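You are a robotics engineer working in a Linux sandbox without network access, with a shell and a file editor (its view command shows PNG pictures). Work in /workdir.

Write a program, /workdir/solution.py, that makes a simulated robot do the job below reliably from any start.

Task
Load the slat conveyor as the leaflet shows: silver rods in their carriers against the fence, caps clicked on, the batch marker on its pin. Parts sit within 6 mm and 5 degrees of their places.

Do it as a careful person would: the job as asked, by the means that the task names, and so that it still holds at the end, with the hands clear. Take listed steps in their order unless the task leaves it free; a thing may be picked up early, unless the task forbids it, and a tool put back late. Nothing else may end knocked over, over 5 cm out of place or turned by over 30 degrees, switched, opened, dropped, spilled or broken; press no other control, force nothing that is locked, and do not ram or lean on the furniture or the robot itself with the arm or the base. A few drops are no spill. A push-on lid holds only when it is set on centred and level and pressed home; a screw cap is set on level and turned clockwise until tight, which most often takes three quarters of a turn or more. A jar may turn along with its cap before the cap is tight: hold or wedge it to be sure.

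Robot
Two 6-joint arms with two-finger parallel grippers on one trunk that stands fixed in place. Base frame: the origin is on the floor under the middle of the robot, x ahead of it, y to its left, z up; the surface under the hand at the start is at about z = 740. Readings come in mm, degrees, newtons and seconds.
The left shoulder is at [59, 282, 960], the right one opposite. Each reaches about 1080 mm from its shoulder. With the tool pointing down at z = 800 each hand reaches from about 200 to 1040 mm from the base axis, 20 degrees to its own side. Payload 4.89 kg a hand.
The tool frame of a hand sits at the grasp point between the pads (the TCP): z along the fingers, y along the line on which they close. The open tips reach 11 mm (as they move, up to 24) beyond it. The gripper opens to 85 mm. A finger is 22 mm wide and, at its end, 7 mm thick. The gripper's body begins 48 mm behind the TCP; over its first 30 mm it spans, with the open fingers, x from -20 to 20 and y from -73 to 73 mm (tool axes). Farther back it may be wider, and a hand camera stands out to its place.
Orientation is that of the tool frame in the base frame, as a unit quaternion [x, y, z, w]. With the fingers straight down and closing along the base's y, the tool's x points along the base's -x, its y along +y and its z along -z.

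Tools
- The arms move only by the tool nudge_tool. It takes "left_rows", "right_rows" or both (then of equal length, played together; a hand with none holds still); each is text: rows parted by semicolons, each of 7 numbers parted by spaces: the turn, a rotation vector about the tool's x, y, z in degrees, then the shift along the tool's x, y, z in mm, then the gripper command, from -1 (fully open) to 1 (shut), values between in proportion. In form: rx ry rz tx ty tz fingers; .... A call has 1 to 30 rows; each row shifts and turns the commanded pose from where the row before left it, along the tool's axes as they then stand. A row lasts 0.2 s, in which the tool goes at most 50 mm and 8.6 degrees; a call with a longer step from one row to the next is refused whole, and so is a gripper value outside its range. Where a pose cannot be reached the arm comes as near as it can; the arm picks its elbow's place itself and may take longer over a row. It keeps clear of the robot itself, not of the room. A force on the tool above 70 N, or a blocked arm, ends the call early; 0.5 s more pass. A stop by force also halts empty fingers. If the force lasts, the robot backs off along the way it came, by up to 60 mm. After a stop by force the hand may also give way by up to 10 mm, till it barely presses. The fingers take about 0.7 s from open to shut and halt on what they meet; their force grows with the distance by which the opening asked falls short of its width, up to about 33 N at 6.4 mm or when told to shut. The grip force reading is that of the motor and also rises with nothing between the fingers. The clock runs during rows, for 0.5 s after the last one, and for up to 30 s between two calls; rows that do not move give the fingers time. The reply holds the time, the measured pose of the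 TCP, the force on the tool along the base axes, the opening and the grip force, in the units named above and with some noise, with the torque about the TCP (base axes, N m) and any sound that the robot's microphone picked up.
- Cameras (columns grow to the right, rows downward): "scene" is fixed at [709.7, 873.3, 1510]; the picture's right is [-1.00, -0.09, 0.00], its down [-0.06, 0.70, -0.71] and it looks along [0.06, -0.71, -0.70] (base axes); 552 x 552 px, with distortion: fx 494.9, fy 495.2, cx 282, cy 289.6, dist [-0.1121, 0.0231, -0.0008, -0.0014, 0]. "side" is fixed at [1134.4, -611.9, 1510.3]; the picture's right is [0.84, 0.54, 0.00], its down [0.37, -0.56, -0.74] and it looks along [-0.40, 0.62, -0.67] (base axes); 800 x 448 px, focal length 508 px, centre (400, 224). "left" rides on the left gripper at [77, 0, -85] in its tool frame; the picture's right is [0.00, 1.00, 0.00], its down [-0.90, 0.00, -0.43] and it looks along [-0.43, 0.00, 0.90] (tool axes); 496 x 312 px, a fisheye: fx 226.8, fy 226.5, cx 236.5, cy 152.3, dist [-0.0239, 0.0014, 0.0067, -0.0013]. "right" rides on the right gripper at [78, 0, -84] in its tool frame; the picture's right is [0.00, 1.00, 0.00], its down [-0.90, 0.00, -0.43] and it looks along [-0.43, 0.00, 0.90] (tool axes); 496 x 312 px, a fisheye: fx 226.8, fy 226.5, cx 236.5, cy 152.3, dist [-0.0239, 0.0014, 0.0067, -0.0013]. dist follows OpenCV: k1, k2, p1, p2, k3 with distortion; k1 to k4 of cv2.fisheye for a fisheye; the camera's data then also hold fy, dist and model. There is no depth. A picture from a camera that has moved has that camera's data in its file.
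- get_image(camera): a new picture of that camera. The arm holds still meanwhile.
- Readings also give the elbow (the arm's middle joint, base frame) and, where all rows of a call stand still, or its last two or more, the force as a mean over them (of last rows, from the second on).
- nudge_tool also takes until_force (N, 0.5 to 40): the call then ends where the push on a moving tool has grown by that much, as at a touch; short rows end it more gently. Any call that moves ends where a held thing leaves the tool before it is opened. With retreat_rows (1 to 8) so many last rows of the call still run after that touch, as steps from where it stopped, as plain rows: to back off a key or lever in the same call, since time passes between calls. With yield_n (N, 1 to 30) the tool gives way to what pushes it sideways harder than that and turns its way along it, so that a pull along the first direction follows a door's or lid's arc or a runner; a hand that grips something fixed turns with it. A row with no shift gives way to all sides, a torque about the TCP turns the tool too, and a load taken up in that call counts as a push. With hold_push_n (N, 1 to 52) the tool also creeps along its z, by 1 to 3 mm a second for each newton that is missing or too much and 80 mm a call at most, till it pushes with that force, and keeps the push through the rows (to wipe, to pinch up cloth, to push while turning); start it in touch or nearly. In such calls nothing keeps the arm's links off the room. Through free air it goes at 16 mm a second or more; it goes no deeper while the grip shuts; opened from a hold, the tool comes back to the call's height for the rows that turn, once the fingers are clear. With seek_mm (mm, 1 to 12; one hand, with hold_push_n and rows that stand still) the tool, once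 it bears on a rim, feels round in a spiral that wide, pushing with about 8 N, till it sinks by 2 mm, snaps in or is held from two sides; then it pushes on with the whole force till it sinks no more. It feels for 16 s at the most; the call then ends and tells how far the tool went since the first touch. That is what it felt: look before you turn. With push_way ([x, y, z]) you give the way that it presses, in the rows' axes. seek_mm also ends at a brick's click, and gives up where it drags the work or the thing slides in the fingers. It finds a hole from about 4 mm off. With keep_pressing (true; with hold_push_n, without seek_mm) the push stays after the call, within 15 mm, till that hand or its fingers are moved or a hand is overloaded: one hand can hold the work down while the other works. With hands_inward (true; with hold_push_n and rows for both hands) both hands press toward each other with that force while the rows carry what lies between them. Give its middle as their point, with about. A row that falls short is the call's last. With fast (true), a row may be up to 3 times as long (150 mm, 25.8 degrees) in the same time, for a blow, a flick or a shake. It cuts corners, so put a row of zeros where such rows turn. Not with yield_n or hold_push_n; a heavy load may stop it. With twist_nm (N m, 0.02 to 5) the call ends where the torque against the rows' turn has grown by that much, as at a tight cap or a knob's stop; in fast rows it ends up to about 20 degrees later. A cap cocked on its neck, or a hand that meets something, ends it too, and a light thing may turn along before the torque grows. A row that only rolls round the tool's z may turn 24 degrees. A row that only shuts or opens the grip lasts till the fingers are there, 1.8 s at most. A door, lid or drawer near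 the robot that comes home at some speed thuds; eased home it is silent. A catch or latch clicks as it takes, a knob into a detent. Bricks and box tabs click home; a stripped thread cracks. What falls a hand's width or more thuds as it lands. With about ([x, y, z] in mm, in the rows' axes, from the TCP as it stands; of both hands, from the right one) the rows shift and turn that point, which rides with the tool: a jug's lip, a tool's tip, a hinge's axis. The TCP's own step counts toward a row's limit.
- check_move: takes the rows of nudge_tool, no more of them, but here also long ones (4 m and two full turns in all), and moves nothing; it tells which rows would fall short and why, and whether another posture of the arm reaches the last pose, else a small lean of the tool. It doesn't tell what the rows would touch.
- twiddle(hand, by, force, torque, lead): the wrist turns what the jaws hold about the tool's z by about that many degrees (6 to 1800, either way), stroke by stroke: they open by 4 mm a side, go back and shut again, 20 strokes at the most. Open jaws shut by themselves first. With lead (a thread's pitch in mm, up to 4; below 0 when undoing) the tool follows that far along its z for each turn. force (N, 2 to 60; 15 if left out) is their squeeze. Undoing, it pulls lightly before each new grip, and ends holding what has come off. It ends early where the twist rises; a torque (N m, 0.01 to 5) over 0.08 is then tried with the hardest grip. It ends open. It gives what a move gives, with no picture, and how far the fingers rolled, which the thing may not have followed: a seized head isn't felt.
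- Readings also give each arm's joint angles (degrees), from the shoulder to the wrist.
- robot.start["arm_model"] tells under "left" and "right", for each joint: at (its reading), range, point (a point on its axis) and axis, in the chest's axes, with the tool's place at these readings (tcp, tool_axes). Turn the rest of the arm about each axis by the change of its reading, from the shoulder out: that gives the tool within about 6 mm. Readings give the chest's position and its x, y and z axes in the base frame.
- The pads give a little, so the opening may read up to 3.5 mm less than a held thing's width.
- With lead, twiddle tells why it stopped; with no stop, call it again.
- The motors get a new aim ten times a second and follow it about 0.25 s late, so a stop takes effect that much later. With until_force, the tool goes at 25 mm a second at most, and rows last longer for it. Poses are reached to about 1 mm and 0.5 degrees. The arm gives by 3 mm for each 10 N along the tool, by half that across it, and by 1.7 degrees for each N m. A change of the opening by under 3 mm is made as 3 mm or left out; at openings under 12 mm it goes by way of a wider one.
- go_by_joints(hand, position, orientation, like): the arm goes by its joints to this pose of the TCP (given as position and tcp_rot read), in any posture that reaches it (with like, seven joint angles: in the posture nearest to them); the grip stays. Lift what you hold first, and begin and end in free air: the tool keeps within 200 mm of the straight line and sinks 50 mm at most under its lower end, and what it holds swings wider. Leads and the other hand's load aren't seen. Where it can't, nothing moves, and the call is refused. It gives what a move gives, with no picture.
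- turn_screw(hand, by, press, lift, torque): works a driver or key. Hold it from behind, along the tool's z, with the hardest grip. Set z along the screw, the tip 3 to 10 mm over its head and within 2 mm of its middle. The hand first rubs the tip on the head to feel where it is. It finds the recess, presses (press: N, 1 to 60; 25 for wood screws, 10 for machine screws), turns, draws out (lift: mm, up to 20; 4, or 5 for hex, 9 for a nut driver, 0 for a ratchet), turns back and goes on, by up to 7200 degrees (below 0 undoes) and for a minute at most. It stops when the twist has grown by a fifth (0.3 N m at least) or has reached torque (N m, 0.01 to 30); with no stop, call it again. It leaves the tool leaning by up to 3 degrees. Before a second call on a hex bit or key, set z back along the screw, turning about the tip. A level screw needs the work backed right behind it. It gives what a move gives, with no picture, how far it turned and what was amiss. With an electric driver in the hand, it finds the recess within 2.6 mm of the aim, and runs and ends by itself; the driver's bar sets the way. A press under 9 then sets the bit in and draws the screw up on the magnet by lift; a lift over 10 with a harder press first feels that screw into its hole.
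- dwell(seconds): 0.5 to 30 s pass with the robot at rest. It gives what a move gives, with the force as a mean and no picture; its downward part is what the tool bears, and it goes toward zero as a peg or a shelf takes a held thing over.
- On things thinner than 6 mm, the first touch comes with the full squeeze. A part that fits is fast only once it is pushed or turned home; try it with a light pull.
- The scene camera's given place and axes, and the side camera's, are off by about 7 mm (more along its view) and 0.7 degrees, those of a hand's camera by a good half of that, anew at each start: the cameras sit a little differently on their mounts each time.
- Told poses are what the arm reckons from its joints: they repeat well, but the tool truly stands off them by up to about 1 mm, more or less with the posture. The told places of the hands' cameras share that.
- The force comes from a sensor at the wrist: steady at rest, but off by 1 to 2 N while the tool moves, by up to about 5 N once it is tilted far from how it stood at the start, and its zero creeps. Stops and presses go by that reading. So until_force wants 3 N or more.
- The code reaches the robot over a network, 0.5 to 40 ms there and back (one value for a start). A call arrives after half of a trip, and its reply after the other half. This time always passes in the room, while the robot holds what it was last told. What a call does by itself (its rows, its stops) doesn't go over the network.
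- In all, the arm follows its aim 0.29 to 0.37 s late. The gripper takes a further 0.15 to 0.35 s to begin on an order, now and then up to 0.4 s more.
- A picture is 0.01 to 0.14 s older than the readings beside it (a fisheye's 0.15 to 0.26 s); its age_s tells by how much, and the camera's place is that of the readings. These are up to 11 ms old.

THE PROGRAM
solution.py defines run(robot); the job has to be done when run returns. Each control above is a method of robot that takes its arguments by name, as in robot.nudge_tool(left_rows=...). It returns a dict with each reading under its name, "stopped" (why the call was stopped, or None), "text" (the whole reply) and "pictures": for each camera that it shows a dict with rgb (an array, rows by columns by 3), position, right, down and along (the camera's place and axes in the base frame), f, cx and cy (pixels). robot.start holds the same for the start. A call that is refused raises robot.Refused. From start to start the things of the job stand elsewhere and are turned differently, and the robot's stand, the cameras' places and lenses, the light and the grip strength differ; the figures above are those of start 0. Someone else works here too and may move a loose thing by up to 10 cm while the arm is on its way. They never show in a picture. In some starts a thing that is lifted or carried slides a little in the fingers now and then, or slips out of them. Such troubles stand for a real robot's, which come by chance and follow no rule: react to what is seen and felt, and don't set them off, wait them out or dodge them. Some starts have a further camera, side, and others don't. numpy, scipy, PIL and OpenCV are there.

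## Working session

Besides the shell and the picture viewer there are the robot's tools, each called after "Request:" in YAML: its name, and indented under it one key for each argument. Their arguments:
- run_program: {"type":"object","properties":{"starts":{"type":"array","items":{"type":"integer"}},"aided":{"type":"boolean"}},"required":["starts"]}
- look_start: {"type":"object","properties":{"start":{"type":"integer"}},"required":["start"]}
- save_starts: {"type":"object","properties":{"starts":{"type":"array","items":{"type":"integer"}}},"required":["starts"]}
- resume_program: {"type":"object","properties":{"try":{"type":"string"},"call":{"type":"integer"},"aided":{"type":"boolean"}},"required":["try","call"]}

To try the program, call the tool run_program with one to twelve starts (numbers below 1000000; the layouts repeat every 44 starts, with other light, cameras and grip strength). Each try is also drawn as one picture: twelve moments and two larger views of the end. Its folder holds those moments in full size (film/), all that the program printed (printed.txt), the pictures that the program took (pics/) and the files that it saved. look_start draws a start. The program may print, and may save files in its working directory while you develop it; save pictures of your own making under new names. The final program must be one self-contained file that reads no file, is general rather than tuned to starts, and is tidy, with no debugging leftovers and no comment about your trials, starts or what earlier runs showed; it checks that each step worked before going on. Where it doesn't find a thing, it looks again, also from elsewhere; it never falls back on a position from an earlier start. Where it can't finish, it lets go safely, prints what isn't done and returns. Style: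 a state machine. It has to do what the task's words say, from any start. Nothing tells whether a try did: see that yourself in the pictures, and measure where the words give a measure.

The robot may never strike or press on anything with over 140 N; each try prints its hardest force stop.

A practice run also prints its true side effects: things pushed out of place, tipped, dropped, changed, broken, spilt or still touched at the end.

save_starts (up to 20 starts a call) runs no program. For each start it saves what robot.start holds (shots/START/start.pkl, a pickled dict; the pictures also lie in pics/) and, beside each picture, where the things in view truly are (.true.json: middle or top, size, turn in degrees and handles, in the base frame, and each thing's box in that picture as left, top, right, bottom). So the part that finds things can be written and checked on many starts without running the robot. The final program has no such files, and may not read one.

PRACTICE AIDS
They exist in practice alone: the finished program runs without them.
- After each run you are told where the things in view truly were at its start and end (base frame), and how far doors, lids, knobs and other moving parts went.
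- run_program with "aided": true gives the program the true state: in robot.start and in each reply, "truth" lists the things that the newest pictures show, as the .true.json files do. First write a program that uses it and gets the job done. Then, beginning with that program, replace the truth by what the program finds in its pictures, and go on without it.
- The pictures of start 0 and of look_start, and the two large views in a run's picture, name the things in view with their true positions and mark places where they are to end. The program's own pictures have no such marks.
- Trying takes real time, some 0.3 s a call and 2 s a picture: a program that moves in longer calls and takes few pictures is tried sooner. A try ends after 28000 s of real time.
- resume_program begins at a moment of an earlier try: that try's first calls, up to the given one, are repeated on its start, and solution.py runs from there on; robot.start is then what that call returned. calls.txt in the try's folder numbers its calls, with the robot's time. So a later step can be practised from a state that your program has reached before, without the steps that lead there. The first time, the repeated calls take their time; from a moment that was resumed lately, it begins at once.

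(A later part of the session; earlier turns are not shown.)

```bash
cd /workdir/w; cat src/s5*.py
```

```text
# ---------------------------------------------------------------- seeing the parts

def silveriness(camera):
    """About 100 on bare metal and 0 on the table, which is greener than the rods and never as bright."""
    rgb = camera.rgb.astype(np.float32) + 4.0
    tint, light = np.log((0.7 * rgb[..., 0] + 0.3 * rgb[..., 2]) / rgb[..., 1]), np.log(rgb.mean(2))
    pixels = grid(np.arange(2, rgb.shape[1], 4), np.arange(2, rgb.shape[0], 4))
    spots = camera.on_level(pixels, 0.0)
    table = (sample(camera.usable, pixels) > 0.99) & ~over_conveyor(camera.position, spots) & (spots[:, 0] < 120)
    table &= ((spots[:, :2] > TABLE_AREA[0] + 30) & (spots[:, :2] < TABLE_AREA[1] - 30)).all(1)
    if table.sum() < 200:
        return np.zeros_like(tint)
    pixels = pixels[table]
    tints, lights = sample(tint, pixels), sample(light, pixels)
    u, v = ((pixel_grid(camera) - camera.centre) / camera.focal).transpose(2, 0, 1)
    terms = np.stack([1 + 0 * u, u, v, u * u + v * v], -1).astype(np.float32)
    basis, plain = sample(terms, pixels), np.abs(tints - np.percentile(tints, 35)) < 0.04
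    for _ in range(3):
        weights = np.linalg.solve(basis[plain].T @ basis[plain] + np.diag([1e-3, 5, 5, 5]), basis[plain].T @ tints[plain])
        plain = np.abs(tints - basis @ weights) < 0.025
    glare = np.clip((light - np.percentile(lights[plain], 90) - 0.05) / 0.2, 0, 1)
    return 100 * np.clip(np.maximum((tint - terms @ weights) / 0.085, glare), -0.4, 1.25).astype(np.float32)


def likeness(camera, part):
    """The picture as one number a pixel: about 100 on a part like this one, whatever its shading."""
    key = "like " + part.colour
    if key not in camera.channels:
        camera.channels[key] = (silveriness(camera) if part.kind == "rod" else
                                150 * channel(camera, part.colour) / (camera.rgb.max(2).astype(np.float32) + 25.0))
    if part.colour == "yellow" and part.upright:
        burnt_out = np.clip(camera.rgb[..., :2].min(2).astype(np.float32) - 225.0, 0.0, 25.0)
        return np.maximum(camera.channels[key], np.where(burnt_out > 0, 3.0 * burnt_out, -100.0))
    return camera.channels[key]


def outline(part, eye):
    """Points on the part's silhouette, with their tangents and the way into the part."""
    profile = part.profile
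    runs = np.diff(profile, axis=0)
    normals = unit(runs[:, ::-1] * (-1, 1))
    offset = eye - part.centre
    along, toward = offset @ part.axis, offset - (offset @ part.axis) * part.axis
    away, toward = np.linalg.norm(toward), unit(toward + 1e-6 * part.radial(np.array(0.0)))
    aside = np.cross(part.axis, toward)
    points, tangents, inward = [], [], []
    for (station, radius), run, normal in zip(profile, runs, normals):
        cosine = (radius - normal[0] * (along - station) / max(normal[1], 1e-6)) / max(away, 1e-6)
        if run[0] > 0 and abs(cosine) < 1:
            shares = np.linspace(3.0, run[0] - 3.0, int(run[0] / 4) + 1)[:, None] / run[0]
            for side in (-1, 1):
                radial = cosine * toward + side * np.sqrt(1 - cosine ** 2) * aside
                points.append((station + shares * run[0]) * part.axis + (radius + shares * run[1]) * radial)
                tangents.append(0 * shares + unit(run[0] * part.axis + run[1] * radial))
                inward.append(0 * shares - radial)
    angles = np.radians(np.arange(0, 360, 10))[:, None]
    ring = np.cos(angles) * toward + np.sin(angles) * aside
    for (station, radius), first, second in zip(profile[1:-1], normals, normals[1:]):
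        if part.kind != "rod" or abs(station) == part.half:
            rim = station * part.axis + radius * ring
            faces = [normal[0] * part.axis + normal[1] * ring for normal in (first, second)]
            edge = np.prod([((offset - rim) * face).sum(1) for face in faces], axis=0) < 0
            points.append(rim[edge])
            tangents.append(np.cross(part.axis, ring[edge]))
            inward.append(-(faces[0] + faces[1])[edge])
    return part.centre + np.vstack(points), np.vstack(tangents), np.vstack(inward)


def clear_outline(part, camera, world):
    """The outline without what is hidden, or lies before a thing of much the same look."""
    points, tangents, inward = outline(part, camera.position)
    keep = sample(camera.usable, camera.project(points)) > 0.99
    if part.kind == "rod":
        keep &= ~world.behind_leaflet(camera.position, points + 400 * unit(points - camera.position))
    if keep.any():
        near = [other for other in world.parts if np.linalg.norm(other.centre - part.centre) < 260]
        material, early = material_seen(camera.position, (points - 2.5 * unit(inward))[keep], near)
        keep[keep] = (material == NOTHING) | ((early < -1.0) & (part.kind != "rod") & (material != WHEEL)
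                                              & ((material != RAIL) | (part.colour != "yellow")))
    return points[keep], tangents[keep], inward[keep]


def magnification(camera, part):
    return camera.focal[0] / np.linalg.norm(part.centre - camera.position)


@dataclass
class Fit:
    """A part as fitted, with the share of its outline that was found and the number of points on that outline."""
    part: Part
    quality: float = 0.0
    count: int = 0


def fit_part(part, cameras, world, shifts, turns, windows=(6.0, 3.0, 2.0), growth=0.5):
    """Moves a part until its outline matches the pictures. Shifts and turns are its freedoms, by their spreads."""
    shifts, turns = np.reshape(shifts, (-1, 3)), np.reshape(turns, (-1, 3))

    def placed(values):
        rotation = turn(values[len(shifts):-1] @ turns)
        return replace(part, centre=part.centre + values[:len(shifts)] @ shifts, axis=rotation @ part.axis), rotation

    def errors(values):
        moved, rotation = placed(values)
        return np.concatenate([misfit(camera, moved.centre + (local + values[-1] * growth * outward) @ rotation.T,
                                      pixels, normals) for camera, local, outward, pixels, normals in matches])

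    values = np.zeros(len(shifts) + len(turns) + 1)
    for window in windows:
        (moved, rotation), matches, count = placed(values), [], 0
        for camera in cameras:
            points, tangents, inward = clear_outline(moved, camera, world)
            if len(points) >= 8:
                outward = -unit(inward)
                pixels, normals = edge_normals(camera, points + values[-1] * growth * outward, tangents, inward)
                pixels, found = locate_edges(camera, likeness(camera, part), pixels, normals,
                                             max(window * magnification(camera, moved), 1.5), least=7.0)
                matches.append((camera, (points - moved.centre)[found] @ rotation, outward[found] @ rotation,
                                pixels[found], normals[found]))
                count += len(points)
        if sum(len(match[1]) for match in matches) < 8:
            return Fit(part, count=count)
        values = least_squares(lambda v: np.r_[soften(errors(v), max(window / 3, 0.7)), v], values, max_nfev=10).x
    tolerance = np.concatenate([np.full(len(local), max(1.1, 0.9 * magnification(camera, moved)))
                                for camera, local, *_ in matches])
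    return Fit(placed(values)[0], (np.abs(errors(values)) < tolerance).sum() / count, count)


def seeing(cameras, part, most=4):
    """The nearest cameras that have the part, or one of its ends, in view."""
    chosen = {}
    for station in (-70, 0, 70) if part.kind == "rod" else (0,):
        point = part.centre + station * part.axis
        able = [camera for camera in cameras if sample(camera.usable, camera.project(point[None]))[0] > 0.5]
        able.sort(key=lambda camera: np.linalg.norm(camera.position - point))
        chosen.update({id(camera): camera for camera in able[:most]})
    return list(chosen.values())


def fit_resting(part, cameras, world, windows=(6.0, 3.0, 2.0), growth=0.5):
    """Fits a part that lies or stands at a known height."""
    turns = [] if part.upright else [Z * min(20.0, 300.0 / part.half)]
    return fit_part(part, cameras, world, [5.0 * X, 5.0 * Y], turns, windows, growth)


def neck_sign(rod, side, camera, world):
    """Above 0 if the rod's look narrows at this end, below 0 if it stays the same, None if the end is hidden."""
    end, inward = rod.centre + side * rod.half * rod.axis, -side * rod.axis
    aside = unit(np.cross(rod.axis, camera.position - end))
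    offsets = np.linspace(-1, 1, 41)[:, None] * (rod.radius + 2.5)
    section = offsets * aside + np.sqrt(np.maximum(rod.radius ** 2 - offsets ** 2, 0)) * np.cross(aside, rod.axis)
    strips = np.array([end + (depth + np.linspace(0, 7, 6))[:, None, None] * inward + scale * section
                       for depth, scale in ((NECK_LENGTH + 4.5, 1), (6, 1), (6, 1 - NECK_STEP / rod.radius))])
    pixels = camera.project(strips)
    if sample(camera.usable, pixels).min() < 0.99 or \
            material_seen(camera.position, strips[:2, 0, 8::12].reshape(-1, 3), world.parts)[1].max() > 0:
        return None
    signs = []
    for image in (channel(camera, "light"), likeness(camera, rod)):
        shank, *tips = sample(image, pixels).mean(1)
        basis, tips = np.stack([np.ones(len(shank)), shank, np.gradient(shank)], 1), np.transpose(tips)
        same, slim = ((tips - basis @ np.linalg.lstsq(basis, tips, rcond=None)[0]) ** 2).mean(0) + 10.0
        signs.append(np.log(same / slim))
    return np.mean(signs)


def necked(rod, cameras, world):
    """The rod with what these pictures add to the evidence, turned so that its neck is at the back."""
    evidence = rod.evidence
    for side in (-1, 1):
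        signs = [(neck_sign(rod, side, camera, world), magnification(camera, rod) ** 4) for camera in cameras]
        signs = np.reshape([pair for pair in signs if pair[0] is not None], (-1, 2))
        evidence -= side * signs[:, 0] @ signs[:, 1] / (signs[:, 1].sum() + 0.1)
    return replace(rod, axis=rod.axis * (1 if evidence >= 0 else -1), evidence=abs(evidence))


def rod_candidates(model, cameras, world, cell=3.0):
    """Middles and axes of long silver streaks on the table, best first."""
    xs, ys = (np.arange(low, high, cell) for low, high in TABLE_AREA.T)
    spots = grid(xs, ys, [12.0])
    total, weight = np.zeros(len(spots)), np.zeros(len(spots))
    for camera in cameras:
        pixels = camera.project(spots)
        trust = (sample(camera.usable, pixels) > 0.99) & ~over_conveyor(camera.position, spots)
        trust &= ~world.behind_leaflet(camera.position, spots)
        trust = trust * (300.0 / np.linalg.norm(spots - camera.position, axis=1)) ** 4
        total += trust * np.clip(sample(likeness(camera, model), pixels) / 100, 0, 1)
        weight += trust
    silver = np.where(weight > 0.05, total / (weight + 1e-9), 0.4).reshape(len(xs), len(ys)).astype(np.float32)
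    offsets = grid(np.arange(-36, 37), np.arange(-36, 37)) * cell
    angles, scores = np.arange(0.0, 180.0, 3.0), []
    for angle in angles:
        along, across = np.abs(offsets @ level(angle)[:2]), np.abs(offsets @ level(angle + 90)[:2])
        core = (along < 88) & (across < 8)
        flanks = (along < 88) & (across > 17) & (across < 26)
        tips = (along > 94) & (along < 105) & (across < 8)
        kernel = (core / core.sum() - 0.8 * flanks / flanks.sum() - 0.2 * tips / tips.sum()).reshape(73, 73)
        scores.append(cv2.filter2D(silver, -1, kernel.astype(np.float32), borderType=cv2.BORDER_REPLICATE))
    best, way = np.max(scores, 0).ravel(), angles[np.argmax(scores, 0).ravel()]
    found = []
    while best.max() > 0.3 and len(found) < 12:
        at = best.argmax()
        found.append(Part("rod", 25, spots[at], level(way[at])))
        best[found[-1].distance(spots) < 8.0] = 0.0
    return found


def overlaps(part, others):
    core = part.centre + np.linspace(-0.8, 0.8, 9)[:, None] * part.half * part.axis
    return any(other.distance(core).min() < 0.4 * part.radius for other in others)


def best_apart(fits, models, world):
    """The best fits that overlap nothing, one at most for each of the models."""
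    models, parts = list(models), []
    for fit in sorted(fits, key=lambda fit: -fit.quality):
        model = next((model for model in models if model.like(fit.part)), None)
        if model and not overlaps(fit.part, world.parts + parts):
            models.remove(model)
            parts.append(fit.part)
            parts[-1].dbg = (fit.quality, fit.count)  #DEV
    return parts


def find_rods(models, cameras, world):
    """The rods that lie on the table."""
    fits = []
    for rough in rod_candidates(models[0], cameras, world):
        views = seeing(cameras, rough, 3)
        rough = fit_resting(rough, views, world, (8.0, 4.0), growth=4.0).part
        sized = [fit_resting(replace(rough, size=size, centre=np.r_[rough.centre[:2], size / 2]), views, world,
                             (4.0, 3.5), growth=0.05) for size in CAP_COLOURS]
        rod = necked(max(sized, key=lambda fit: fit.quality).part, views, world)
        fits.append(fit_resting(rod, views, world, (3.0, 2.0)))
    return best_apart([fit for fit in fits if fit.quality > 0.42 and fit.count > 140], models, world)


def colour_candidates(part, cameras, world):
    """Places at which several pictures agree on a patch of the part's colour."""
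    rest = min(part.half, part.radius)
    spots, trust = [], []
    for camera in cameras:
        mask = colour_mask(camera, part.colour) * camera.usable
        _, _, stats, middles = cv2.connectedComponentsWithStats(mask.astype(np.uint8))
        for area, middle in zip(stats[1:, cv2.CC_STAT_AREA], middles[1:]):
            for height in {rest, part.half, BELT_TOP + rest} if area > 25 else ():
                spot = camera.on_level(middle, height)
                full = 4 * part.radius * part.half * (camera.focal[0] / np.linalg.norm(spot - camera.position)) ** 2
                on_table = (spot[:2] > TABLE_AREA[0] - 15).all() and (spot[:2] < TABLE_AREA[1]).all()
                on_belt = abs(spot[0]) < 50 and abs(spot[1]) < WHEEL_Y + 10
                if 0.2 < area / full < 2.6 and on_table and on_belt == (height > BELT_TOP):
                    spots.append(spot)
                    trust.append(np.linalg.norm(spot - camera.position) ** -4.0 * min(area / full, 1.0) ** 2)
    if not spots:
        return []
    spots, votes = np.array(spots), 0.0
    for camera in cameras:
        pixels, mask = camera.project(spots), (likeness(camera, replace(part, axis=-Z)) > 35).astype(np.float32)
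        open_view = (sample(camera.usable, pixels) > 0.99) & (material_seen(camera.position, spots, world.parts)[1] < 5)
        votes = votes + open_view * (2 * sample(cv2.GaussianBlur(mask, (0, 0), 2.0), pixels) - 1)
    found = []
    votes[World(world.leaflet).distance(spots) < -10.0] = 0.0
    votes[conveyor_distances(spots).min(0) < 2.0] = 0.0
    while votes.max() > 0.5:
        near = np.linalg.norm(spots - spots[votes.argmax()], axis=1) < 1.5 * part.radius
        found.append(np.average(spots, 0, near * np.array(trust)))
        votes[near] = 0.0
    return found


def find_coloured(models, cameras, world):
    """The caps of one colour, or the marker, standing or lying."""
    model, fits = models[0], []
    for spot in colour_candidates(model, cameras, world):
        floor = 0.0 if spot[2] < BELT_TOP else BELT_TOP
        standing = replace(model, centre=np.r_[spot[:2], floor + model.half], axis=-Z)
        views = seeing(cameras, standing)
        tries = [fit_resting(standing, views, world)]
        if tries[0].quality < 0.8:
            tries += [fit_resting(replace(model, centre=np.r_[spot[:2], floor + model.radius], axis=level(angle)),
                                  views, world) for angle in range(0, 180 if model.kind == "cap" else 360, 30)]
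        fits.append(max(tries, key=lambda fit: fit.quality + 0.1 * fit.part.upright))
    return best_apart([fit for fit in fits if fit.quality > 0.45 and fit.count > 30], models, world)


def find_loose(models, cameras, world):
    """Those of the wanted parts that lie about."""
    found = []
    for colour in dict.fromkeys(model.colour for model in models):
        alike = [model for model in models if model.colour == colour]
        found += (find_rods if colour == "silver" else find_coloured)(alike, cameras, world.plus(*found))
    return found
```

```bash
cd /workdir/w; cat src/s6*.py
```

```text
# ---------------------------------------------------------------- planning

# Choices for a grasp, the best first: where along the axis, how much wider than the part, at which pitch.
STATIONS = {"rod": (22.0, 32.0, -40.0, -55.0), "cap": (0.0,), "marker": (0.0,)}
PLAYS = (24.0, 16.0, 11.0, 7.0)
PITCHES = {"rod": (15.0, 0.0, 28.0, -15.0), "cap": (-22.0, -32.0, -44.0, 40.0, 25.0, 0.0),
           "marker": (20.0, 0.0, 35.0, -20.0, -44.0, 44.0)}
TIP_DEPTH = {"rod": 5.0, "cap": 5.0, "marker": 13.0}
SLIDES = (0 * X, 15 * Y, -15 * Y, -25 * X, 30 * Y, -30 * Y, -50 * X, -80 * X)
FENCE_GAP, RELEASE_PLAY = 9.0, 12.0


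@dataclass
class Grasp:
    """A way to take a part: the part in the tool's axes, the tool's yaw, the way back and a slide before it."""
    arm: Arm
    part: Part
    held: Part
    yaw: float
    opening: float
    away: np.ndarray
    slide: np.ndarray = None

    @property
    def pose(self):
        return holding_pose(self.held, self.part, self.yaw)

    @property
    def hover(self):
        return shifted(self.pose, self.away)

    @property
    def view(self):
        """A pose near the hover from which all of the part is in the picture."""
        back = np.clip(2.2 * self.pose[4] + 20, 0, 70) if self.part.kind == "rod" else 0.0
        pose = shifted(self.hover, -back * level(self.yaw))
        return pose if self.arm.reaches(pose) else self.hover


@dataclass
class Drop:
    """A place for a held part, the tool's yaw there, and whether it is the part's home."""
    goal: Part
    yaw: float
    final: bool

    @property
    def lead_in(self):
        """Shifts from the last pose: where the way in begins, and where it bends."""
        if self.final and self.goal.kind == "rod":
            return np.array([Z * 55 - X * FENCE_GAP, -X * FENCE_GAP])
        if self.final and self.goal.kind == "cap":
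            return np.array([-X * 34, 0 * X])
        return np.array([Z * 45, 0 * Z])

    @property
    def lead_out(self):
        return -X * 45 if self.final and self.goal.kind == "cap" else Z * 75

    def pose(self, held):
        return holding_pose(held, self.goal, self.yaw)


def holding_pose(held, goal, yaw):
    """The tool pose that puts a held part at the goal."""
    rise = np.arctan2(goal.axis[2], goal.axis @ level(yaw)) + np.arctan2(held.axis[0], held.axis[2])
    pose = np.r_[goal.centre, yaw, wrap(np.degrees(rise) + 90.0)]
    return shifted(pose, -tool_axes(pose) @ held.centre)


def yaws_for(part):
    if part.upright and part.axis[:2] @ part.axis[:2] < 0.01:
        return np.arange(-210.0, 211.0, 30.0)
    return np.array([yaw for yaw in heading(part.axis) + np.arange(-360.0, 361.0, 180.0) if abs(yaw) < 225])


def pose_cost(arm, poses):
    """How awkward the poses are for the arm; infinite if it cannot take them."""
    spare, roll, housings = arm.reach.solve(arm.frame, poses)
    across = -arm.side * arm.frame.to_base(poses[:, :3], np.eye(3))[0][:, 1]
    if spare.min() < 10 or roll.min() < 4 or housings[..., 2].min() < 75 or across.max() > 270:
        return np.inf
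    return max(0.0, 35 - spare.min()) / 15 + max(0.0, across.max() + 30) / 150


def gap_cost(gap):
    return np.inf if gap < 1.5 else max(0.0, 7.0 - gap) ** 2 / 8


def drop_cost(arm, held, drop, world):
    """The cost of putting a held part down and letting go of it."""
    pose = drop.pose(held)
    if not -50 < pose[4] < 72:
        return np.inf
    poses = np.array([shifted(pose, shift) for shift in (*drop.lead_in, *np.outer((0, 0.3, 1), drop.lead_out))])
    cost = pose_cost(arm, poses) + abs(drop.yaw) / 150
    if cost < np.inf:
        cost += gap_cost(world.clearance(poses, hand_skin(2 * held.radius + RELEASE_PLAY))) / 2
    return cost


def best_drop(arm, held, goal, final, world):
    drops = [Drop(goal, yaw, final) for yaw in yaws_for(goal) if not goal.upright or abs(yaw) <= 90]
    costs = [drop_cost(arm, held, drop, world) for drop in drops]
    return min(costs), drops[int(np.argmin(costs))]


def holds(part):
    """Ways to hold a part, as (cost, the part in the tool's axes, yaw)."""
    floor = part.centre[2] - part.drop if part.centre[2] < BELT_TOP + 13 else 0.0
    for (i, station), (j, pitch), yaw in itertools.product(enumerate(STATIONS[part.kind]),
                                                           enumerate(PITCHES[part.kind]), yaws_for(part)):
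        axes, spot = tool_axes([0, 0, 0, yaw, pitch]), part.centre + station * part.axis
        room = (spot[2] - floor - 2.3 - 11.0 * abs(axes[2, 0])) / -axes[2, 2]
        position = spot + axes[:, 2] * (min(TIP_DEPTH[part.kind], room) - finger_tip(2 * part.radius))
        yield 0.7 * i + 0.5 * j + abs(yaw) / 150, part.relative(position, axes), yaw


def best_slide(grasp, world):
    """The cost of the best level slide that frees a part from under other things, and that slide."""
    skin, best = np.vstack([hand_skin(2 * grasp.part.radius), grasp.held.skin()]), (np.inf, None)
    for slide in SLIDES:
        cost = np.linalg.norm(slide) / 25
        if cost < best[0]:
            poses = np.array([shifted(grasp.pose, 4 * Z + slide + share * grasp.away) for share in (0, 0.2, 0.4, 0.7, 1)])
            cost += pose_cost(grasp.arm, poses) + gap_cost(world.without(grasp.part).clearance(poses, skin) + 2.5)
            best = min(best, (cost, slide), key=lambda pair: pair[0])
    return best


def best_approach(arm, part, held, yaw, world):
    """The cost of the best opening and direction for a hold, and that grasp."""
    pose, best = holding_pose(held, part, yaw), (np.inf, None)
    for extra, away in ((0.0, 85 * Z), (0.3, -85 * tool_axes(pose)[:, 2])):
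        poses = np.array([shifted(pose, share * away) for share in (0.0, 0.2, 0.45, 1.0)])
        extra += pose_cost(arm, poses)
        for k, play in enumerate(PLAYS):
            if extra + 0.4 * k < best[0]:
                opening = 2 * part.radius + play
                cost = extra + 0.4 * k + gap_cost(world.clearance(poses, hand_skin(opening)))
                best = min(best, (cost, Grasp(arm, part, held, yaw, opening, away)), key=lambda pair: pair[0])
    if best[0] == np.inf:
        return np.inf, None
    cost, best[1].slide = best_slide(best[1], world)
    return best[0] + cost, best[1]


def best_transfer(arms, parts, goal, final, world):
    """The best way to take one of the parts to the goal: (cost, grasp, drop). Parts go in turn from the pin's end."""
    first = max(part.centre[1] for part in parts)
    options = [(cost + (first - part.centre[1]) / 200, arm, part, held, yaw)
               for part in parts for cost, held, yaw in holds(part) for arm in arms]
    best, drops = (np.inf, None, None), {}
    for cost, arm, part, held, yaw in sorted(options, key=lambda option: option[0]):
        if cost + pose_cost(arm, holding_pose(held, part, yaw)[None]) < best[0]:
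            key = (arm.name, id(part), *np.rint(np.r_[held.centre, 50 * held.axis]))
            if key not in drops:
                drops[key] = best_drop(arm, held, goal, final, world.without(part))
            cost += drops[key][0]
            if cost < best[0]:
                approach_cost, grasp = best_approach(arm, part, held, yaw, world)
                best = min(best, (cost + approach_cost, grasp, drops[key][1]), key=lambda transfer: transfer[0])
    return best


def resting_places(part, near, world):
    """Free places on the table for a part, in each attitude that may help, the nearest first."""
    axes = [level(angle) for angle in (0, 60, -60, 90, -90, 180)]
    axes = axes if part.kind == "rod" else [-Z] + axes[:3]
    loaded, places = world.plus(*homes()), []
    for rank, axis in enumerate(axes):
        model, free = replace(part, axis=axis), []
        spots = grid(np.arange(-265, -30, 25), np.arange(-525, 526, 25), [model.drop])
        spots = spots[(spots[:, 0] - abs(axis[0]) * model.half > -280) & ((spots[:, 0] < -170) | (abs(spots[:, 1]) > 290))]
        core = np.linspace(-1, 1, 9)[:, None] * model.half * axis
        gaps = loaded.distance((spots[:, None] + core).reshape(-1, 3)).reshape(len(spots), -1).min(1) - model.radius
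        costs = np.linalg.norm(spots - near, axis=1) / 100 + np.maximum(50 - gaps, 0) / 8 + rank
        for at in np.argsort(costs):
            if gaps[at] > 22 and len(free) < 5 and all(np.linalg.norm(spots[at] - spot) > 70 for spot in free):
                free.append(spots[at])
                places.append((costs[at], replace(model, centre=spots[at])))
    return [place for _, place in sorted(places, key=lambda pair: pair[0])]


def best_detour(arms, parts, home, world, later):
    """A transfer to a resting place from which the part can be taken home, even once the later things are there."""
    fallback = (np.inf, None, None)
    for part in parts:
        others = world.without(part)
        for place in resting_places(part, part.centre, others):
            onward = best_transfer(arms, [place], home, True, others.plus(place, *later))[0] < 9
            if onward or (fallback[1] is None and not place.upright and part.axis[2] > 0.9):
                transfer = best_transfer(arms, [part], place, False, world)
                if onward and transfer[1]:
                    return transfer
                fallback = transfer if transfer[1] else fallback
    return fallback


def way_out(arm, skin, world):
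    """The straight shift that takes the hand out of a tight place with the most room."""
    back = -tool_axes(arm.pose)[:, 2]
    ways = [way * length for way in unit([Z, back, -X, Z - X]) for length in (90.0, 50.0)]
    ways = [way for way in ways if arm.reaches(shifted(arm.pose, way))] or [20.0 * Z]
    return max(ways, key=lambda way: sum(min(world.clearance(shifted(arm.pose, length * unit(way)), skin), 15.0)
                                         for length in (4, 10, 20, 35, np.linalg.norm(way))))


def route(arm, target, skin, world):
    """The lowest way to the target that the arm can take clear of everything, or None."""
    ends = np.array([arm.pose, target])
    needed = min(20.0, max(world.clearance(ends[:1], skin), 0.0), world.clearance(ends[1:], skin)) - 1.0
    for height, pull in sorted(itertools.product((0, 130, 165, 200, 240, 290), (0, 50, 110, 180)), key=sum):
        middle = np.array([ends[0], ends.mean(0), ends[1]]) - np.outer([0.5, 1.0, 0.5], [pull, 0, 0, 0, 0])
        middle[:, 2] = np.maximum(middle[:, 2], height)
        corners = np.vstack([ends[:1], middle, ends[1:]])
        legs = [(a, b) for a, b in zip(corners, corners[1:]) if np.abs(a - b).max() > 1e-6] or [ends]
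        poses = np.vstack([between(a, b, 30.0) for a, b in legs])
        spare, roll, housings = arm.reach.solve(arm.frame, poses)
        if spare.min() > 6 and roll.min() > 2 and housings[..., 2].min() > 70:
            if world.distance(housings.reshape(-1, 3)).min() > 65 and world.clearance(poses, skin) >= needed:
                return poses
    return None
```

```bash
cd /workdir/w; cat src/s7*.py
```

```text
# ---------------------------------------------------------------- the job

# Poses from which the left hand surveys its half of the table; the right hand's are their mirror images.
VIEWS = np.array([(-170, 400, 260, 0, 0), (-100, 440, 200, -90, 0), (-100, 290, 190, -90, 0),
                  (-150, 110, 230, 0, 0), (-40, 100, 195, 60, 0), (-160, 90, 160, 0, 55)], float)
FURTHER_VIEWS = np.array([(-10, 480, 230, -90, 0), (-30, 330, 250, 0, 20), (-220, 520, 200, -90, 0),
                          (-200, 170, 190, -90, 0), (-220, 60, 170, 0, 20), (-20, 60, 250, 0, 0)], float)
PARK = np.array([500.0, 500.0, 1060.0])
MOST_TROUBLES, MOST_TRIES = 30, 6


class State(Enum):
    LOCATE = auto()
    SURVEY = auto()
    CHOOSE = auto()
    INSPECT = auto()
    GRASP = auto()
    CARRY = auto()
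    SEAT_ROD = auto()
    SET_MARKER = auto()
    FIT_CAP = auto()
    SET_DOWN = auto()
    RELEASE = auto()
    PUSH_HOME = auto()
    RECOVER = auto()
    FINISH = auto()
    DONE = auto()


def fit_home(home, cameras, world):
    """The part that the pictures show at or near this home, or None."""
    views, fits = seeing(cameras, home, 3), []
    for back in (0.0, 12.0):
        start = replace(home, centre=home.centre - back * home.axis)
        fits.append(fit_part(start, views, world, [5.0 * home.axis, *home.radial(np.array([0, np.pi / 2]))], []))
        if fits[0].quality > 0.8:
            break
    fit = max(fits, key=lambda fit: fit.quality)
    DEV('home', home.name, fit.part.centre - home.centre, fit.quality, fit.count)  #DEV
    if fit.quality < 0.5 or fit.count < 16 or np.linalg.norm(np.cross(fit.part.centre - home.centre, home.axis)) > 5:
        return None
    return necked(replace(fit.part, evidence=0.4), views, world) if home.kind == "rod" else fit.part


def shortfall(part, home):
    """How far a part still has to go along its axis to be home."""
    return (home.centre - part.centre) @ home.axis


class Job:
    """The state machine. Each state is a method that returns the next state or raises Trouble."""

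    def __init__(self, robot):
        self.robot = robot
        self.frame = Frame([0.0, 0.0, TABLE_HEIGHT, 0.0])
        self.arms = [Arm(robot, name, self.frame) for name in ("left", "right")]
        self.homes = homes()
        self.rod_for = dict(zip(self.homes[-len(SLOT_SIZES):], self.homes))
        self.filled, self.loose, self.clicked = {}, [], set()
        self.tries = dict.fromkeys(self.homes, 0)
        self.leaflet = np.array([600.0, 0.0, 0.0])
        self.arm = self.home = self.grasp = self.drop = self.held = None
        self.troubles, self.retries, self.calibrated, self.fresh = 0, 0, False, False

    def run(self):
        handlers = {State.LOCATE: self.locate, State.SURVEY: self.survey, State.CHOOSE: self.choose,
                    State.INSPECT: self.inspect, State.GRASP: self.take, State.CARRY: self.carry,
                    State.SEAT_ROD: self.seat_rod, State.SET_MARKER: self.set_marker, State.FIT_CAP: self.fit_cap,
                    State.SET_DOWN: self.set_down, State.RELEASE: self.release, State.PUSH_HOME: self.push_home,
                    State.RECOVER: self.recover, State.FINISH: self.finish}
        state = State.LOCATE
        while state is not State.DONE:
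            try:
                DEV('state', state.name)  #DEV
                state = handlers[state]()
            except Trouble as trouble:
                print(f"{state.name.lower().replace('_', ' ')}: {trouble}")
                self.troubles += 1
                state = State.RECOVER if self.troubles < MOST_TROUBLES else State.FINISH

    # ---- moving and looking

    @property
    def world(self):
        return World(self.leaflet, self.loose + list(self.filled.values()))

    def use(self, arm):
        """Makes this the working arm, after moving the other one out of its way."""
        if self.arm is not arm:
            self.park(self.arms[arm is self.arms[0]])
            self.arm = arm

    def park(self, arm):
        self.travel(arm, np.r_[self.frame.from_base(PARK * (1, arm.side, 1), np.eye(3))[0], 0.0, 0.0])

    def skin(self, arm):
        skin = hand_skin(round(max(arm.width, arm.opening)))
        return np.vstack([skin, self.held.skin()]) if self.held and arm is self.arm else skin

    def travel(self, arm, pose):
        if np.abs(arm.pose - pose).max() > 1.0:
            way = route(arm, pose, self.skin(arm), self.world)
            if way is None:
                raise Trouble("there is no clear way for the arm")
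            self.expect(arm.follow(way, rest=2))

    def go_to_view(self, view):
        """Takes the hand to a view, or as near to it as the arm reaches. Returns whether it could."""
        for pose in (shifted(view, -X * back) for back in range(0, 200, 10)):
            if self.arm.reaches(pose) and route(self.arm, pose, self.skin(self.arm), self.world) is not None:
                self.travel(self.arm, pose)
                return True
        return False

    @staticmethod
    def expect(stopped):
        if stopped:
            raise Trouble(f"a move ended early ({stopped})")

    def feel(self, pose, force, step=2.5):
        """Moves toward the pose until something pushes back. Returns the way that was left."""
        stopped = self.arm.move(pose, step, until_force=force)
        if stopped and "as much as was asked" not in stopped:
            self.expect(stopped)
        return pose[:3] - self.arm.pose[:3]

    def look(self, arm):
        camera = arm.picture().nudged(arm.mount).within(self.frame)
        hide_hand(camera, *arm.measured(), arm.width, 3.0)
        return camera

    def tour(self, views):
        """Pictures from those of the views that can be reached, with the arm, its pose and its opening."""
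        shots = []
        for arm in self.arms[::-1] if self.arm is self.arms[1] else self.arms:
            self.use(arm)
            arm.grip(FULL_OPENING)
            for view in views * (1, arm.side, 1, arm.side, 1):
                if self.go_to_view(view):
                    shots.append((arm, arm.picture(), self.frame.to_base(*arm.measured()), arm.width))
        return shots

    def calibrated_tour(self, views):
        """Takes a tour, and fits the conveyor's frame and the cameras' mounts to the first one."""
        shots = self.tour(views)
        if not self.calibrated:
            for _, camera, hand, width in shots:
                hide_hand(camera, *hand, width, 6.0)
            rough = find_conveyor([camera for _, camera, *_ in shots]) or self.frame
            frame, mounts, _, quality = calibrate(rough, [(int(arm.side < 0), camera) for arm, camera, *_ in shots])
            DEV('calibrated', frame.place, quality)  #DEV
            self.rebase(frame if quality > 0.6 else rough)
            if quality <= 0.6:
                raise Trouble("the pictures do not match the conveyor")
            for arm, mount in zip(self.arms, mounts):
                arm.mount = mount
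        cameras = []
        for arm, camera, hand, width in shots:
            camera = camera.nudged(arm.mount).within(self.frame)
            hide_hand(camera, *self.frame.from_base(*hand), width, 3.0)
            cameras.append(register(camera, list(self.filled.values())))
        if not self.calibrated:
            self.leaflet = find_leaflet(cameras + [Camera(self.robot.start["pictures"]["scene"]).within(self.frame)])
            self.calibrated = True
        return cameras

    def rebase(self, frame):
        self.frame = frame
        for arm in self.arms:
            arm.rebase(frame)

    def take_stock(self, cameras):
        """Works out from the pictures which homes are filled and where the other parts are."""
        expected, self.filled, self.loose = self.filled, {}, []
        for home in self.homes[::-1]:
            if self.tries[home] and home not in self.filled:
                others = World(self.leaflet, [part for place, part in expected.items() if place is not home])
                self.note_home(home, fit_home(home, cameras, others))
        missing = [home for home in self.homes if home not in self.filled]
        for part in self.loose:
            missing.remove(next(home for home in missing if home.like(part)))
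        self.loose += find_loose(missing, cameras, self.world)
        self.clicked = {home for home in self.clicked & set(self.filled) if shortfall(self.filled[home], home) < 4.0}

    def note_home(self, home, part):
        """Records what is seen at a home. A cap can only be there on its rod; a rod the wrong way round is loose."""
        self.filled.pop(home, None)
        if part and (part.axis @ home.axis < 0 or (home.kind == "marker" and shortfall(part, home) > 5.0)):
            self.loose.append(part)
        elif part:
            self.filled[home] = part
            if home.kind == "cap":
                self.filled[self.rod_for[home]] = self.rod_for[home]

    def measure_hold(self):
        """Finds how the part sits in the fingers now, together with any error of the arm's own reckoning."""
        position, axes = self.arm.measured()
        part = self.held.carried(position, axes)
        camera = register(self.look(self.arm), self.world.parts + [part])
        fit = fit_part(part, [camera], self.world, np.diag([1.5, 1.0, 3.0]), [3.0 * axes[:, 1]])
        DEV('hold', part, fit)  #DEV
        if fit.quality > 0.5 and fit.count >= 12:
            self.held = fit.part.relative(position, axes)

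    # ---- the states

    def locate(self):
        """Finds the conveyor roughly, if need be with the hands looking out from elsewhere."""
        frame = find_conveyor([Camera(picture) for picture in self.robot.start["pictures"].values()])
        for yaw, pitch in ((0.0, 15.0), (-40.0, 25.0), (20.0, 35.0)):
            if frame is None:
                for arm in self.arms:
                    lookout = self.frame.from_base(np.array([560.0, 300.0 * arm.side, 1090.0]), np.eye(3))[0]
                    self.expect(arm.move(np.r_[lookout, yaw * arm.side, pitch], rest=2))
                scene = Camera(self.robot.get_image(camera="scene")["pictures"]["scene"])
                frame = find_conveyor([scene] + [arm.picture() for arm in self.arms])
        if frame is None:
            print("The conveyor is not to be seen.")
            return State.FINISH
        self.rebase(frame)
        return State.SURVEY

    def survey(self):
        """Looks the whole table over, and from further places if a part is missing."""
        cameras = self.calibrated_tour(VIEWS)
        self.take_stock(cameras)
        if len(self.world.parts) < len(self.homes):
            self.take_stock(cameras + self.calibrated_tour(FURTHER_VIEWS))
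        DEV('stock', self.frame.place, self.leaflet, self.loose, list(self.filled.values()))  #DEV
        self.fresh = True
        return State.CHOOSE

    def choose(self):
        """Plans the next transfer in the leaflet's order. Caps that the rods would cover are first moved aside."""
        to_come = [home for home in self.homes if home not in self.filled and home.kind != "cap"]
        for cap in [part for part in self.loose if part.kind == "cap" and to_come]:
            if self.in_the_way(cap, to_come):
                self.home = next(home for home in self.homes[::-1] if home.like(cap))
                _, self.grasp, self.drop = best_detour(self.arms, [cap], self.home, self.world, to_come)
                if self.grasp:
                    return State.INSPECT
        for self.home in self.homes:
            if self.tries[self.home] >= MOST_TRIES:
                continue
            if self.home in self.filled and self.needs_push(self.home):
                return State.PUSH_HOME
            parts = [part for part in self.loose if part.like(self.home)]
            if parts and self.home not in self.filled and (self.home.kind != "cap" or self.rod_for[self.home] in self.filled):
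                cost, self.grasp, self.drop = best_transfer(self.arms, parts, self.home, True, self.world)
                if cost > 9:
                    detour = best_detour(self.arms, parts, self.home, self.world, [])
                    _, self.grasp, self.drop = detour if detour[1] else (cost, self.grasp, self.drop)
                if self.grasp:
                    return State.INSPECT
        return State.FINISH if self.fresh else State.SURVEY

    def in_the_way(self, cap, to_come):
        """Whether a loose cap would be hard to see or to take once the rods are on the conveyor."""
        return cap.centre[0] > -135 and min(home.distance(np.r_[cap.centre[:2], home.centre[2]]) for home in to_come) < 40

    def needs_push(self, home):
        if home.kind == "cap":
            return home not in self.clicked
        return home.kind == "rod" and shortfall(self.filled[home], home) > 4.5

    def inspect(self):
        """Hovers over the part and makes sure of where it is now."""
        grasp, part = self.grasp, self.grasp.part
        DEV('plan', self.homes.index(self.home), grasp.arm.name, part, grasp.pose, grasp.opening, self.drop)  #DEV
        self.use(grasp.arm)
        self.arm.grip(FULL_OPENING)
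        self.fresh = False
        self.travel(self.arm, grasp.view)
        camera, others = self.look(self.arm), self.world.without(part)
        fit = fit_resting(part, [camera], others)
        DEV('inspect', part, fit)  #DEV
        if fit.quality < 0.5 or np.linalg.norm(fit.part.centre - part.centre) > 8:
            raise Trouble(f"the {part.name} is no longer where it was")
        seen = necked(fit.part, [camera], others) if part.kind == "rod" else fit.part
        self.loose[self.loose.index(part)] = grasp.part = seen
        if seen.axis @ part.axis < 0:
            return State.CHOOSE
        grasp.yaw += 0.0 if part.upright else wrap(heading(seen.axis) - heading(part.axis))
        return State.GRASP

    def take(self):
        """Comes down on the part, grips it and lifts it."""
        arm, grasp = self.arm, self.grasp
        self.tries[self.home] += 1
        self.retries = 0
        arm.grip(grasp.opening)
        near = shifted(grasp.pose, 0.4 * grasp.away)
        self.expect(arm.follow(np.vstack([between(arm.pose, grasp.hover, 20.0), between(grasp.hover, near, 20.0)]), rest=2))
        arm.trim(near, 0.7)
        if np.linalg.norm(self.feel(grasp.pose, 7.0, 5.0)) > 4.0:
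            raise Trouble(f"the fingers met something on the way to the {grasp.part.name}")
        width = arm.grip(0.0)
        DEV('width', grasp.part.name, width, arm.measured()[0] - grasp.pose[:3])  #DEV
        if not -4.5 < width - 2 * grasp.part.radius < 2.0:
            raise Trouble(f"the fingers closed to {width:.0f} mm on the {grasp.part.name}")
        self.held = grasp.part.relative(*arm.measured())
        self.held.centre[1] = 0.0
        self.loose.remove(grasp.part)
        free = shifted(grasp.pose, 4 * Z + grasp.slide)
        corners = [arm.pose, shifted(grasp.pose, 4 * Z), free, shifted(free, grasp.away)]
        self.expect(arm.follow(np.vstack([between(a, b, 15.0) for a, b in zip(corners, corners[1:])])))
        return State.CARRY

    def carry(self):
        """Brings the part before its place and checks how it is held."""
        self.travel(self.arm, shifted(self.drop.pose(self.held), self.drop.lead_in[0]))
        self.check_grip()
        if self.held.kind != "rod":
            self.measure_hold()
        else:  #DEV
            self.look(self.arm); DEV('hold', self.held.carried(*self.arm.measured()))  #DEV
        if drop_cost(self.arm, self.held, self.drop, self.world) == np.inf:
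            raise Trouble(f"the {self.held.name} has shifted too far in the fingers")
        if not self.drop.final:
            return State.SET_DOWN
        return {"rod": State.SEAT_ROD, "marker": State.SET_MARKER, "cap": State.FIT_CAP}[self.held.kind]

    @property
    def gripping(self):
        return self.arm.width > 2 * min(self.held.radius, self.held.half) - 6

    def check_grip(self):
        if not self.gripping:
            raise Trouble(f"the {self.held.name} has slipped out of the fingers")

    def line_up(self, shift):
        """Goes to the last pose plus a shift, as exactly as the arm can. Returns the last pose."""
        pose = self.drop.pose(self.held)
        self.expect(self.arm.move(shifted(pose, shift), 12.0, rest=2))
        self.arm.trim(shifted(pose, shift))
        return pose

    def seat_rod(self):
        """Lays the rod into its carrier and slides it up to the fence."""
        gap = FENCE_GAP + 10.0 * self.retries
        pose = self.line_up(Z * 42 - X * gap)
        high = -self.feel(shifted(pose, -Z * 7 - X * gap), 6.0, 5.0)[2] - 7
        DEV('rod height', high)  #DEV
        if 2.5 < high < 18.0:
            high = -self.feel(shifted(pose, -Z * 7 - X * gap), 14.0)[2] - 7 + self.arm.force[2] / 3
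            DEV('rod height 2', high)  #DEV
        if high > 9.0:
            raise Trouble("the rod does not go down into its carrier")
        self.expect(self.arm.shift(Z * (1.2 + max(0.0, self.arm.force[2]) / 3.2)))
        left = self.feel(shifted(self.arm.pose, X * (gap + 22)), 5.0, 4.0)
        DEV('rod fence', left[0] - 22, self.arm.force)  #DEV
        if left[0] < 0.5:
            raise Trouble("the rod does not meet the fence")
        self.expect(self.arm.shift(-X * 0.8))
        return State.RELEASE

    def set_marker(self):
        """Lowers the marker onto its pin."""
        pose = self.line_up(Z * (PIN_LENGTH + 7))
        high = -self.feel(shifted(pose, -Z * 6), 5.0)[2] - 6
        DEV('marker height', high)  #DEV
        if high > 5.0:
            self.arm.seek(-Z, 10.0)
            DEV('marker seek', self.arm.pose - pose, self.arm.reading['text'])  #DEV
            if self.arm.pose[2] - pose[2] > 5.0:
                raise Trouble("the marker does not go onto its pin")
        return State.RELEASE

    def fit_cap(self):
        """Slides the cap over the rod's neck and pushes until it clicks."""
        arm = self.arm
        pose = self.line_up(-X * (CAP_ENGAGED + 6))
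        arm.sounds.clear()
        short = self.feel(shifted(pose, X * 6), 6.0, 2.0)[0] - 6
        DEV('cap short', short, arm.force)  #DEV
        if short > 7.0:
            arm.seek(X, 12.0)
            DEV('cap seek', arm.pose - pose, arm.reading['text'])  #DEV
            if pose[0] - arm.pose[0] > 7.0:
                raise Trouble("the cap does not go over the rod's neck")
        if not arm.sounds:
            self.feel(shifted(arm.pose, X * 13), 24.0, 1.5)
        DEV('cap pushed', arm.pose - pose, arm.force, arm.sounds)  #DEV
        if arm.sounds:
            self.clicked.add(self.home)
        self.expect(arm.shift(-X * max(0.0, -arm.force[0]) / 3.2))
        return State.RELEASE

    def set_down(self):
        """Puts the part on the table, to be taken again."""
        pose = self.line_up(Z * 14)
        self.feel(shifted(pose, -Z * 1.5), 4.0)
        return State.RELEASE

    def release(self):
        """Lets go, backs off and checks that the part has stayed in its place."""
        arm, drop = self.arm, self.drop
        self.check_grip()
        arm.grip(2 * self.held.radius + RELEASE_PLAY)
        part, self.held = replace(drop.goal, evidence=self.held.evidence), None
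        if drop.final:
            self.filled[self.home] = part
        else:
            self.loose.append(part)
        self.expect(arm.shift(drop.lead_out, 15.0, rest=2))
        if drop.final:
            arm.grip(FULL_OPENING)
            if part.kind == "rod":
                self.go_to_view(np.array([-70.0, part.centre[1], 205.0, 0.0, -8.0]))
            self.note_home(self.home, fit_home(self.home, [self.look(arm)], self.world.without(part)))
            if self.home not in self.filled:
                raise Trouble(f"the {part.name} is not seen in its place")
        return State.CHOOSE

    def push_home(self):
        """Pushes a rod that is short of the fence, or a cap that has not clicked, with the finger tips."""
        home, part, pitch = self.home, self.filled[self.home], 60.0
        self.tries[home] += 1
        self.fresh = False
        self.use(self.arms[int(self.frame.to_base(home.centre, np.eye(3))[0][1] < 0)])
        opening = 2 * home.radius - 14.0
        self.arm.grip(opening)
        edge = tool_axes([0, 0, 0, 0, pitch]) @ (-11.0, 0.0, finger_tip(opening))
        pose = np.r_[home.centre - home.half * X - edge, 0.0, pitch]
        start = shifted(pose, -X * (max(shortfall(part, home), 0.0) + 22))
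        self.travel(self.arm, start)
        self.arm.trim(start)
        self.arm.sounds.clear()
        force = 36.0 if home.kind == "cap" else 6.0
        short = self.feel(shifted(pose, X * (force / 2.5 + 4)), force, 2.0)[0] - 4 - force / 2.5
        short -= self.arm.force[0] / 3
        DEV('pushed', home.name, short, self.arm.force, self.arm.sounds)  #DEV
        self.expect(self.arm.move(shifted(pose, -X * 35), 15.0))
        if short > 4.0 and not self.arm.sounds:
            raise Trouble(f"the {home.name} does not go home")
        self.filled[home] = home
        self.clicked.add(home)
        return State.CHOOSE

    def recover(self):
        """Frees the hand. What it still holds is tried again, and after that set down to be taken anew."""
        arm = self.arm
        if arm is None:
            return State.LOCATE
        arm.grip(arm.opening)
        if self.held and not self.gripping:
            self.held = None
        if not self.held and arm.opening < FULL_OPENING:
            arm.grip(min(FULL_OPENING, max(arm.width + 10.0, arm.opening)))
        if self.world.clearance(arm.pose, self.skin(arm)) < 20.0 or arm.pose[2] < 90.0:
            self.expect(arm.shift(way_out(arm, self.skin(arm), self.world), 10.0))
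        if not self.held:
            return State.SURVEY
        self.retries += 1
        if self.retries > 2 or drop_cost(arm, self.held, self.drop, self.world) == np.inf:
            self.drop = self.rest_for_held() or self.drop
        return State.CARRY

    def rest_for_held(self):
        """A place on the table at which the held part can be let go, or None."""
        for place in resting_places(self.held, self.arm.pose[:3], self.world):
            cost, drop = best_drop(self.arm, self.held, place, False, self.world)
            if cost < np.inf:
                return drop
        return None

    def finish(self):
        """Lets go of anything held, clears the hands away and reports what is not done."""
        for step in (self.let_go, *(functools.partial(self.park, arm) for arm in self.arms)):
            try:
                step()
            except Trouble as trouble:
                print(f"finish: {trouble}")
        for home in self.homes:
            if home not in self.filled or self.needs_push(home):
                print(f"Not done: the {home.name} {PIN[1] - home.centre[1]:.0f} mm along from the pin is not home.")
        return State.DONE

    def let_go(self):
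        """Lowers a held part until it rests on something, over a free place if there is one, and opens."""
        if self.held:
            drop = self.rest_for_held()
            way = drop and route(self.arm, shifted(drop.pose(self.held), 45 * Z), self.skin(self.arm), self.world)
            if way is not None:
                self.arm.follow(way)
            self.arm.shift(-Z * self.arm.pose[2], 5.0, until_force=4.0)
            self.arm.grip(2 * self.held.radius + RELEASE_PLAY)
            self.held = None
            self.arm.shift(80 * Z)


def run(robot):
    Job(robot).run()
```

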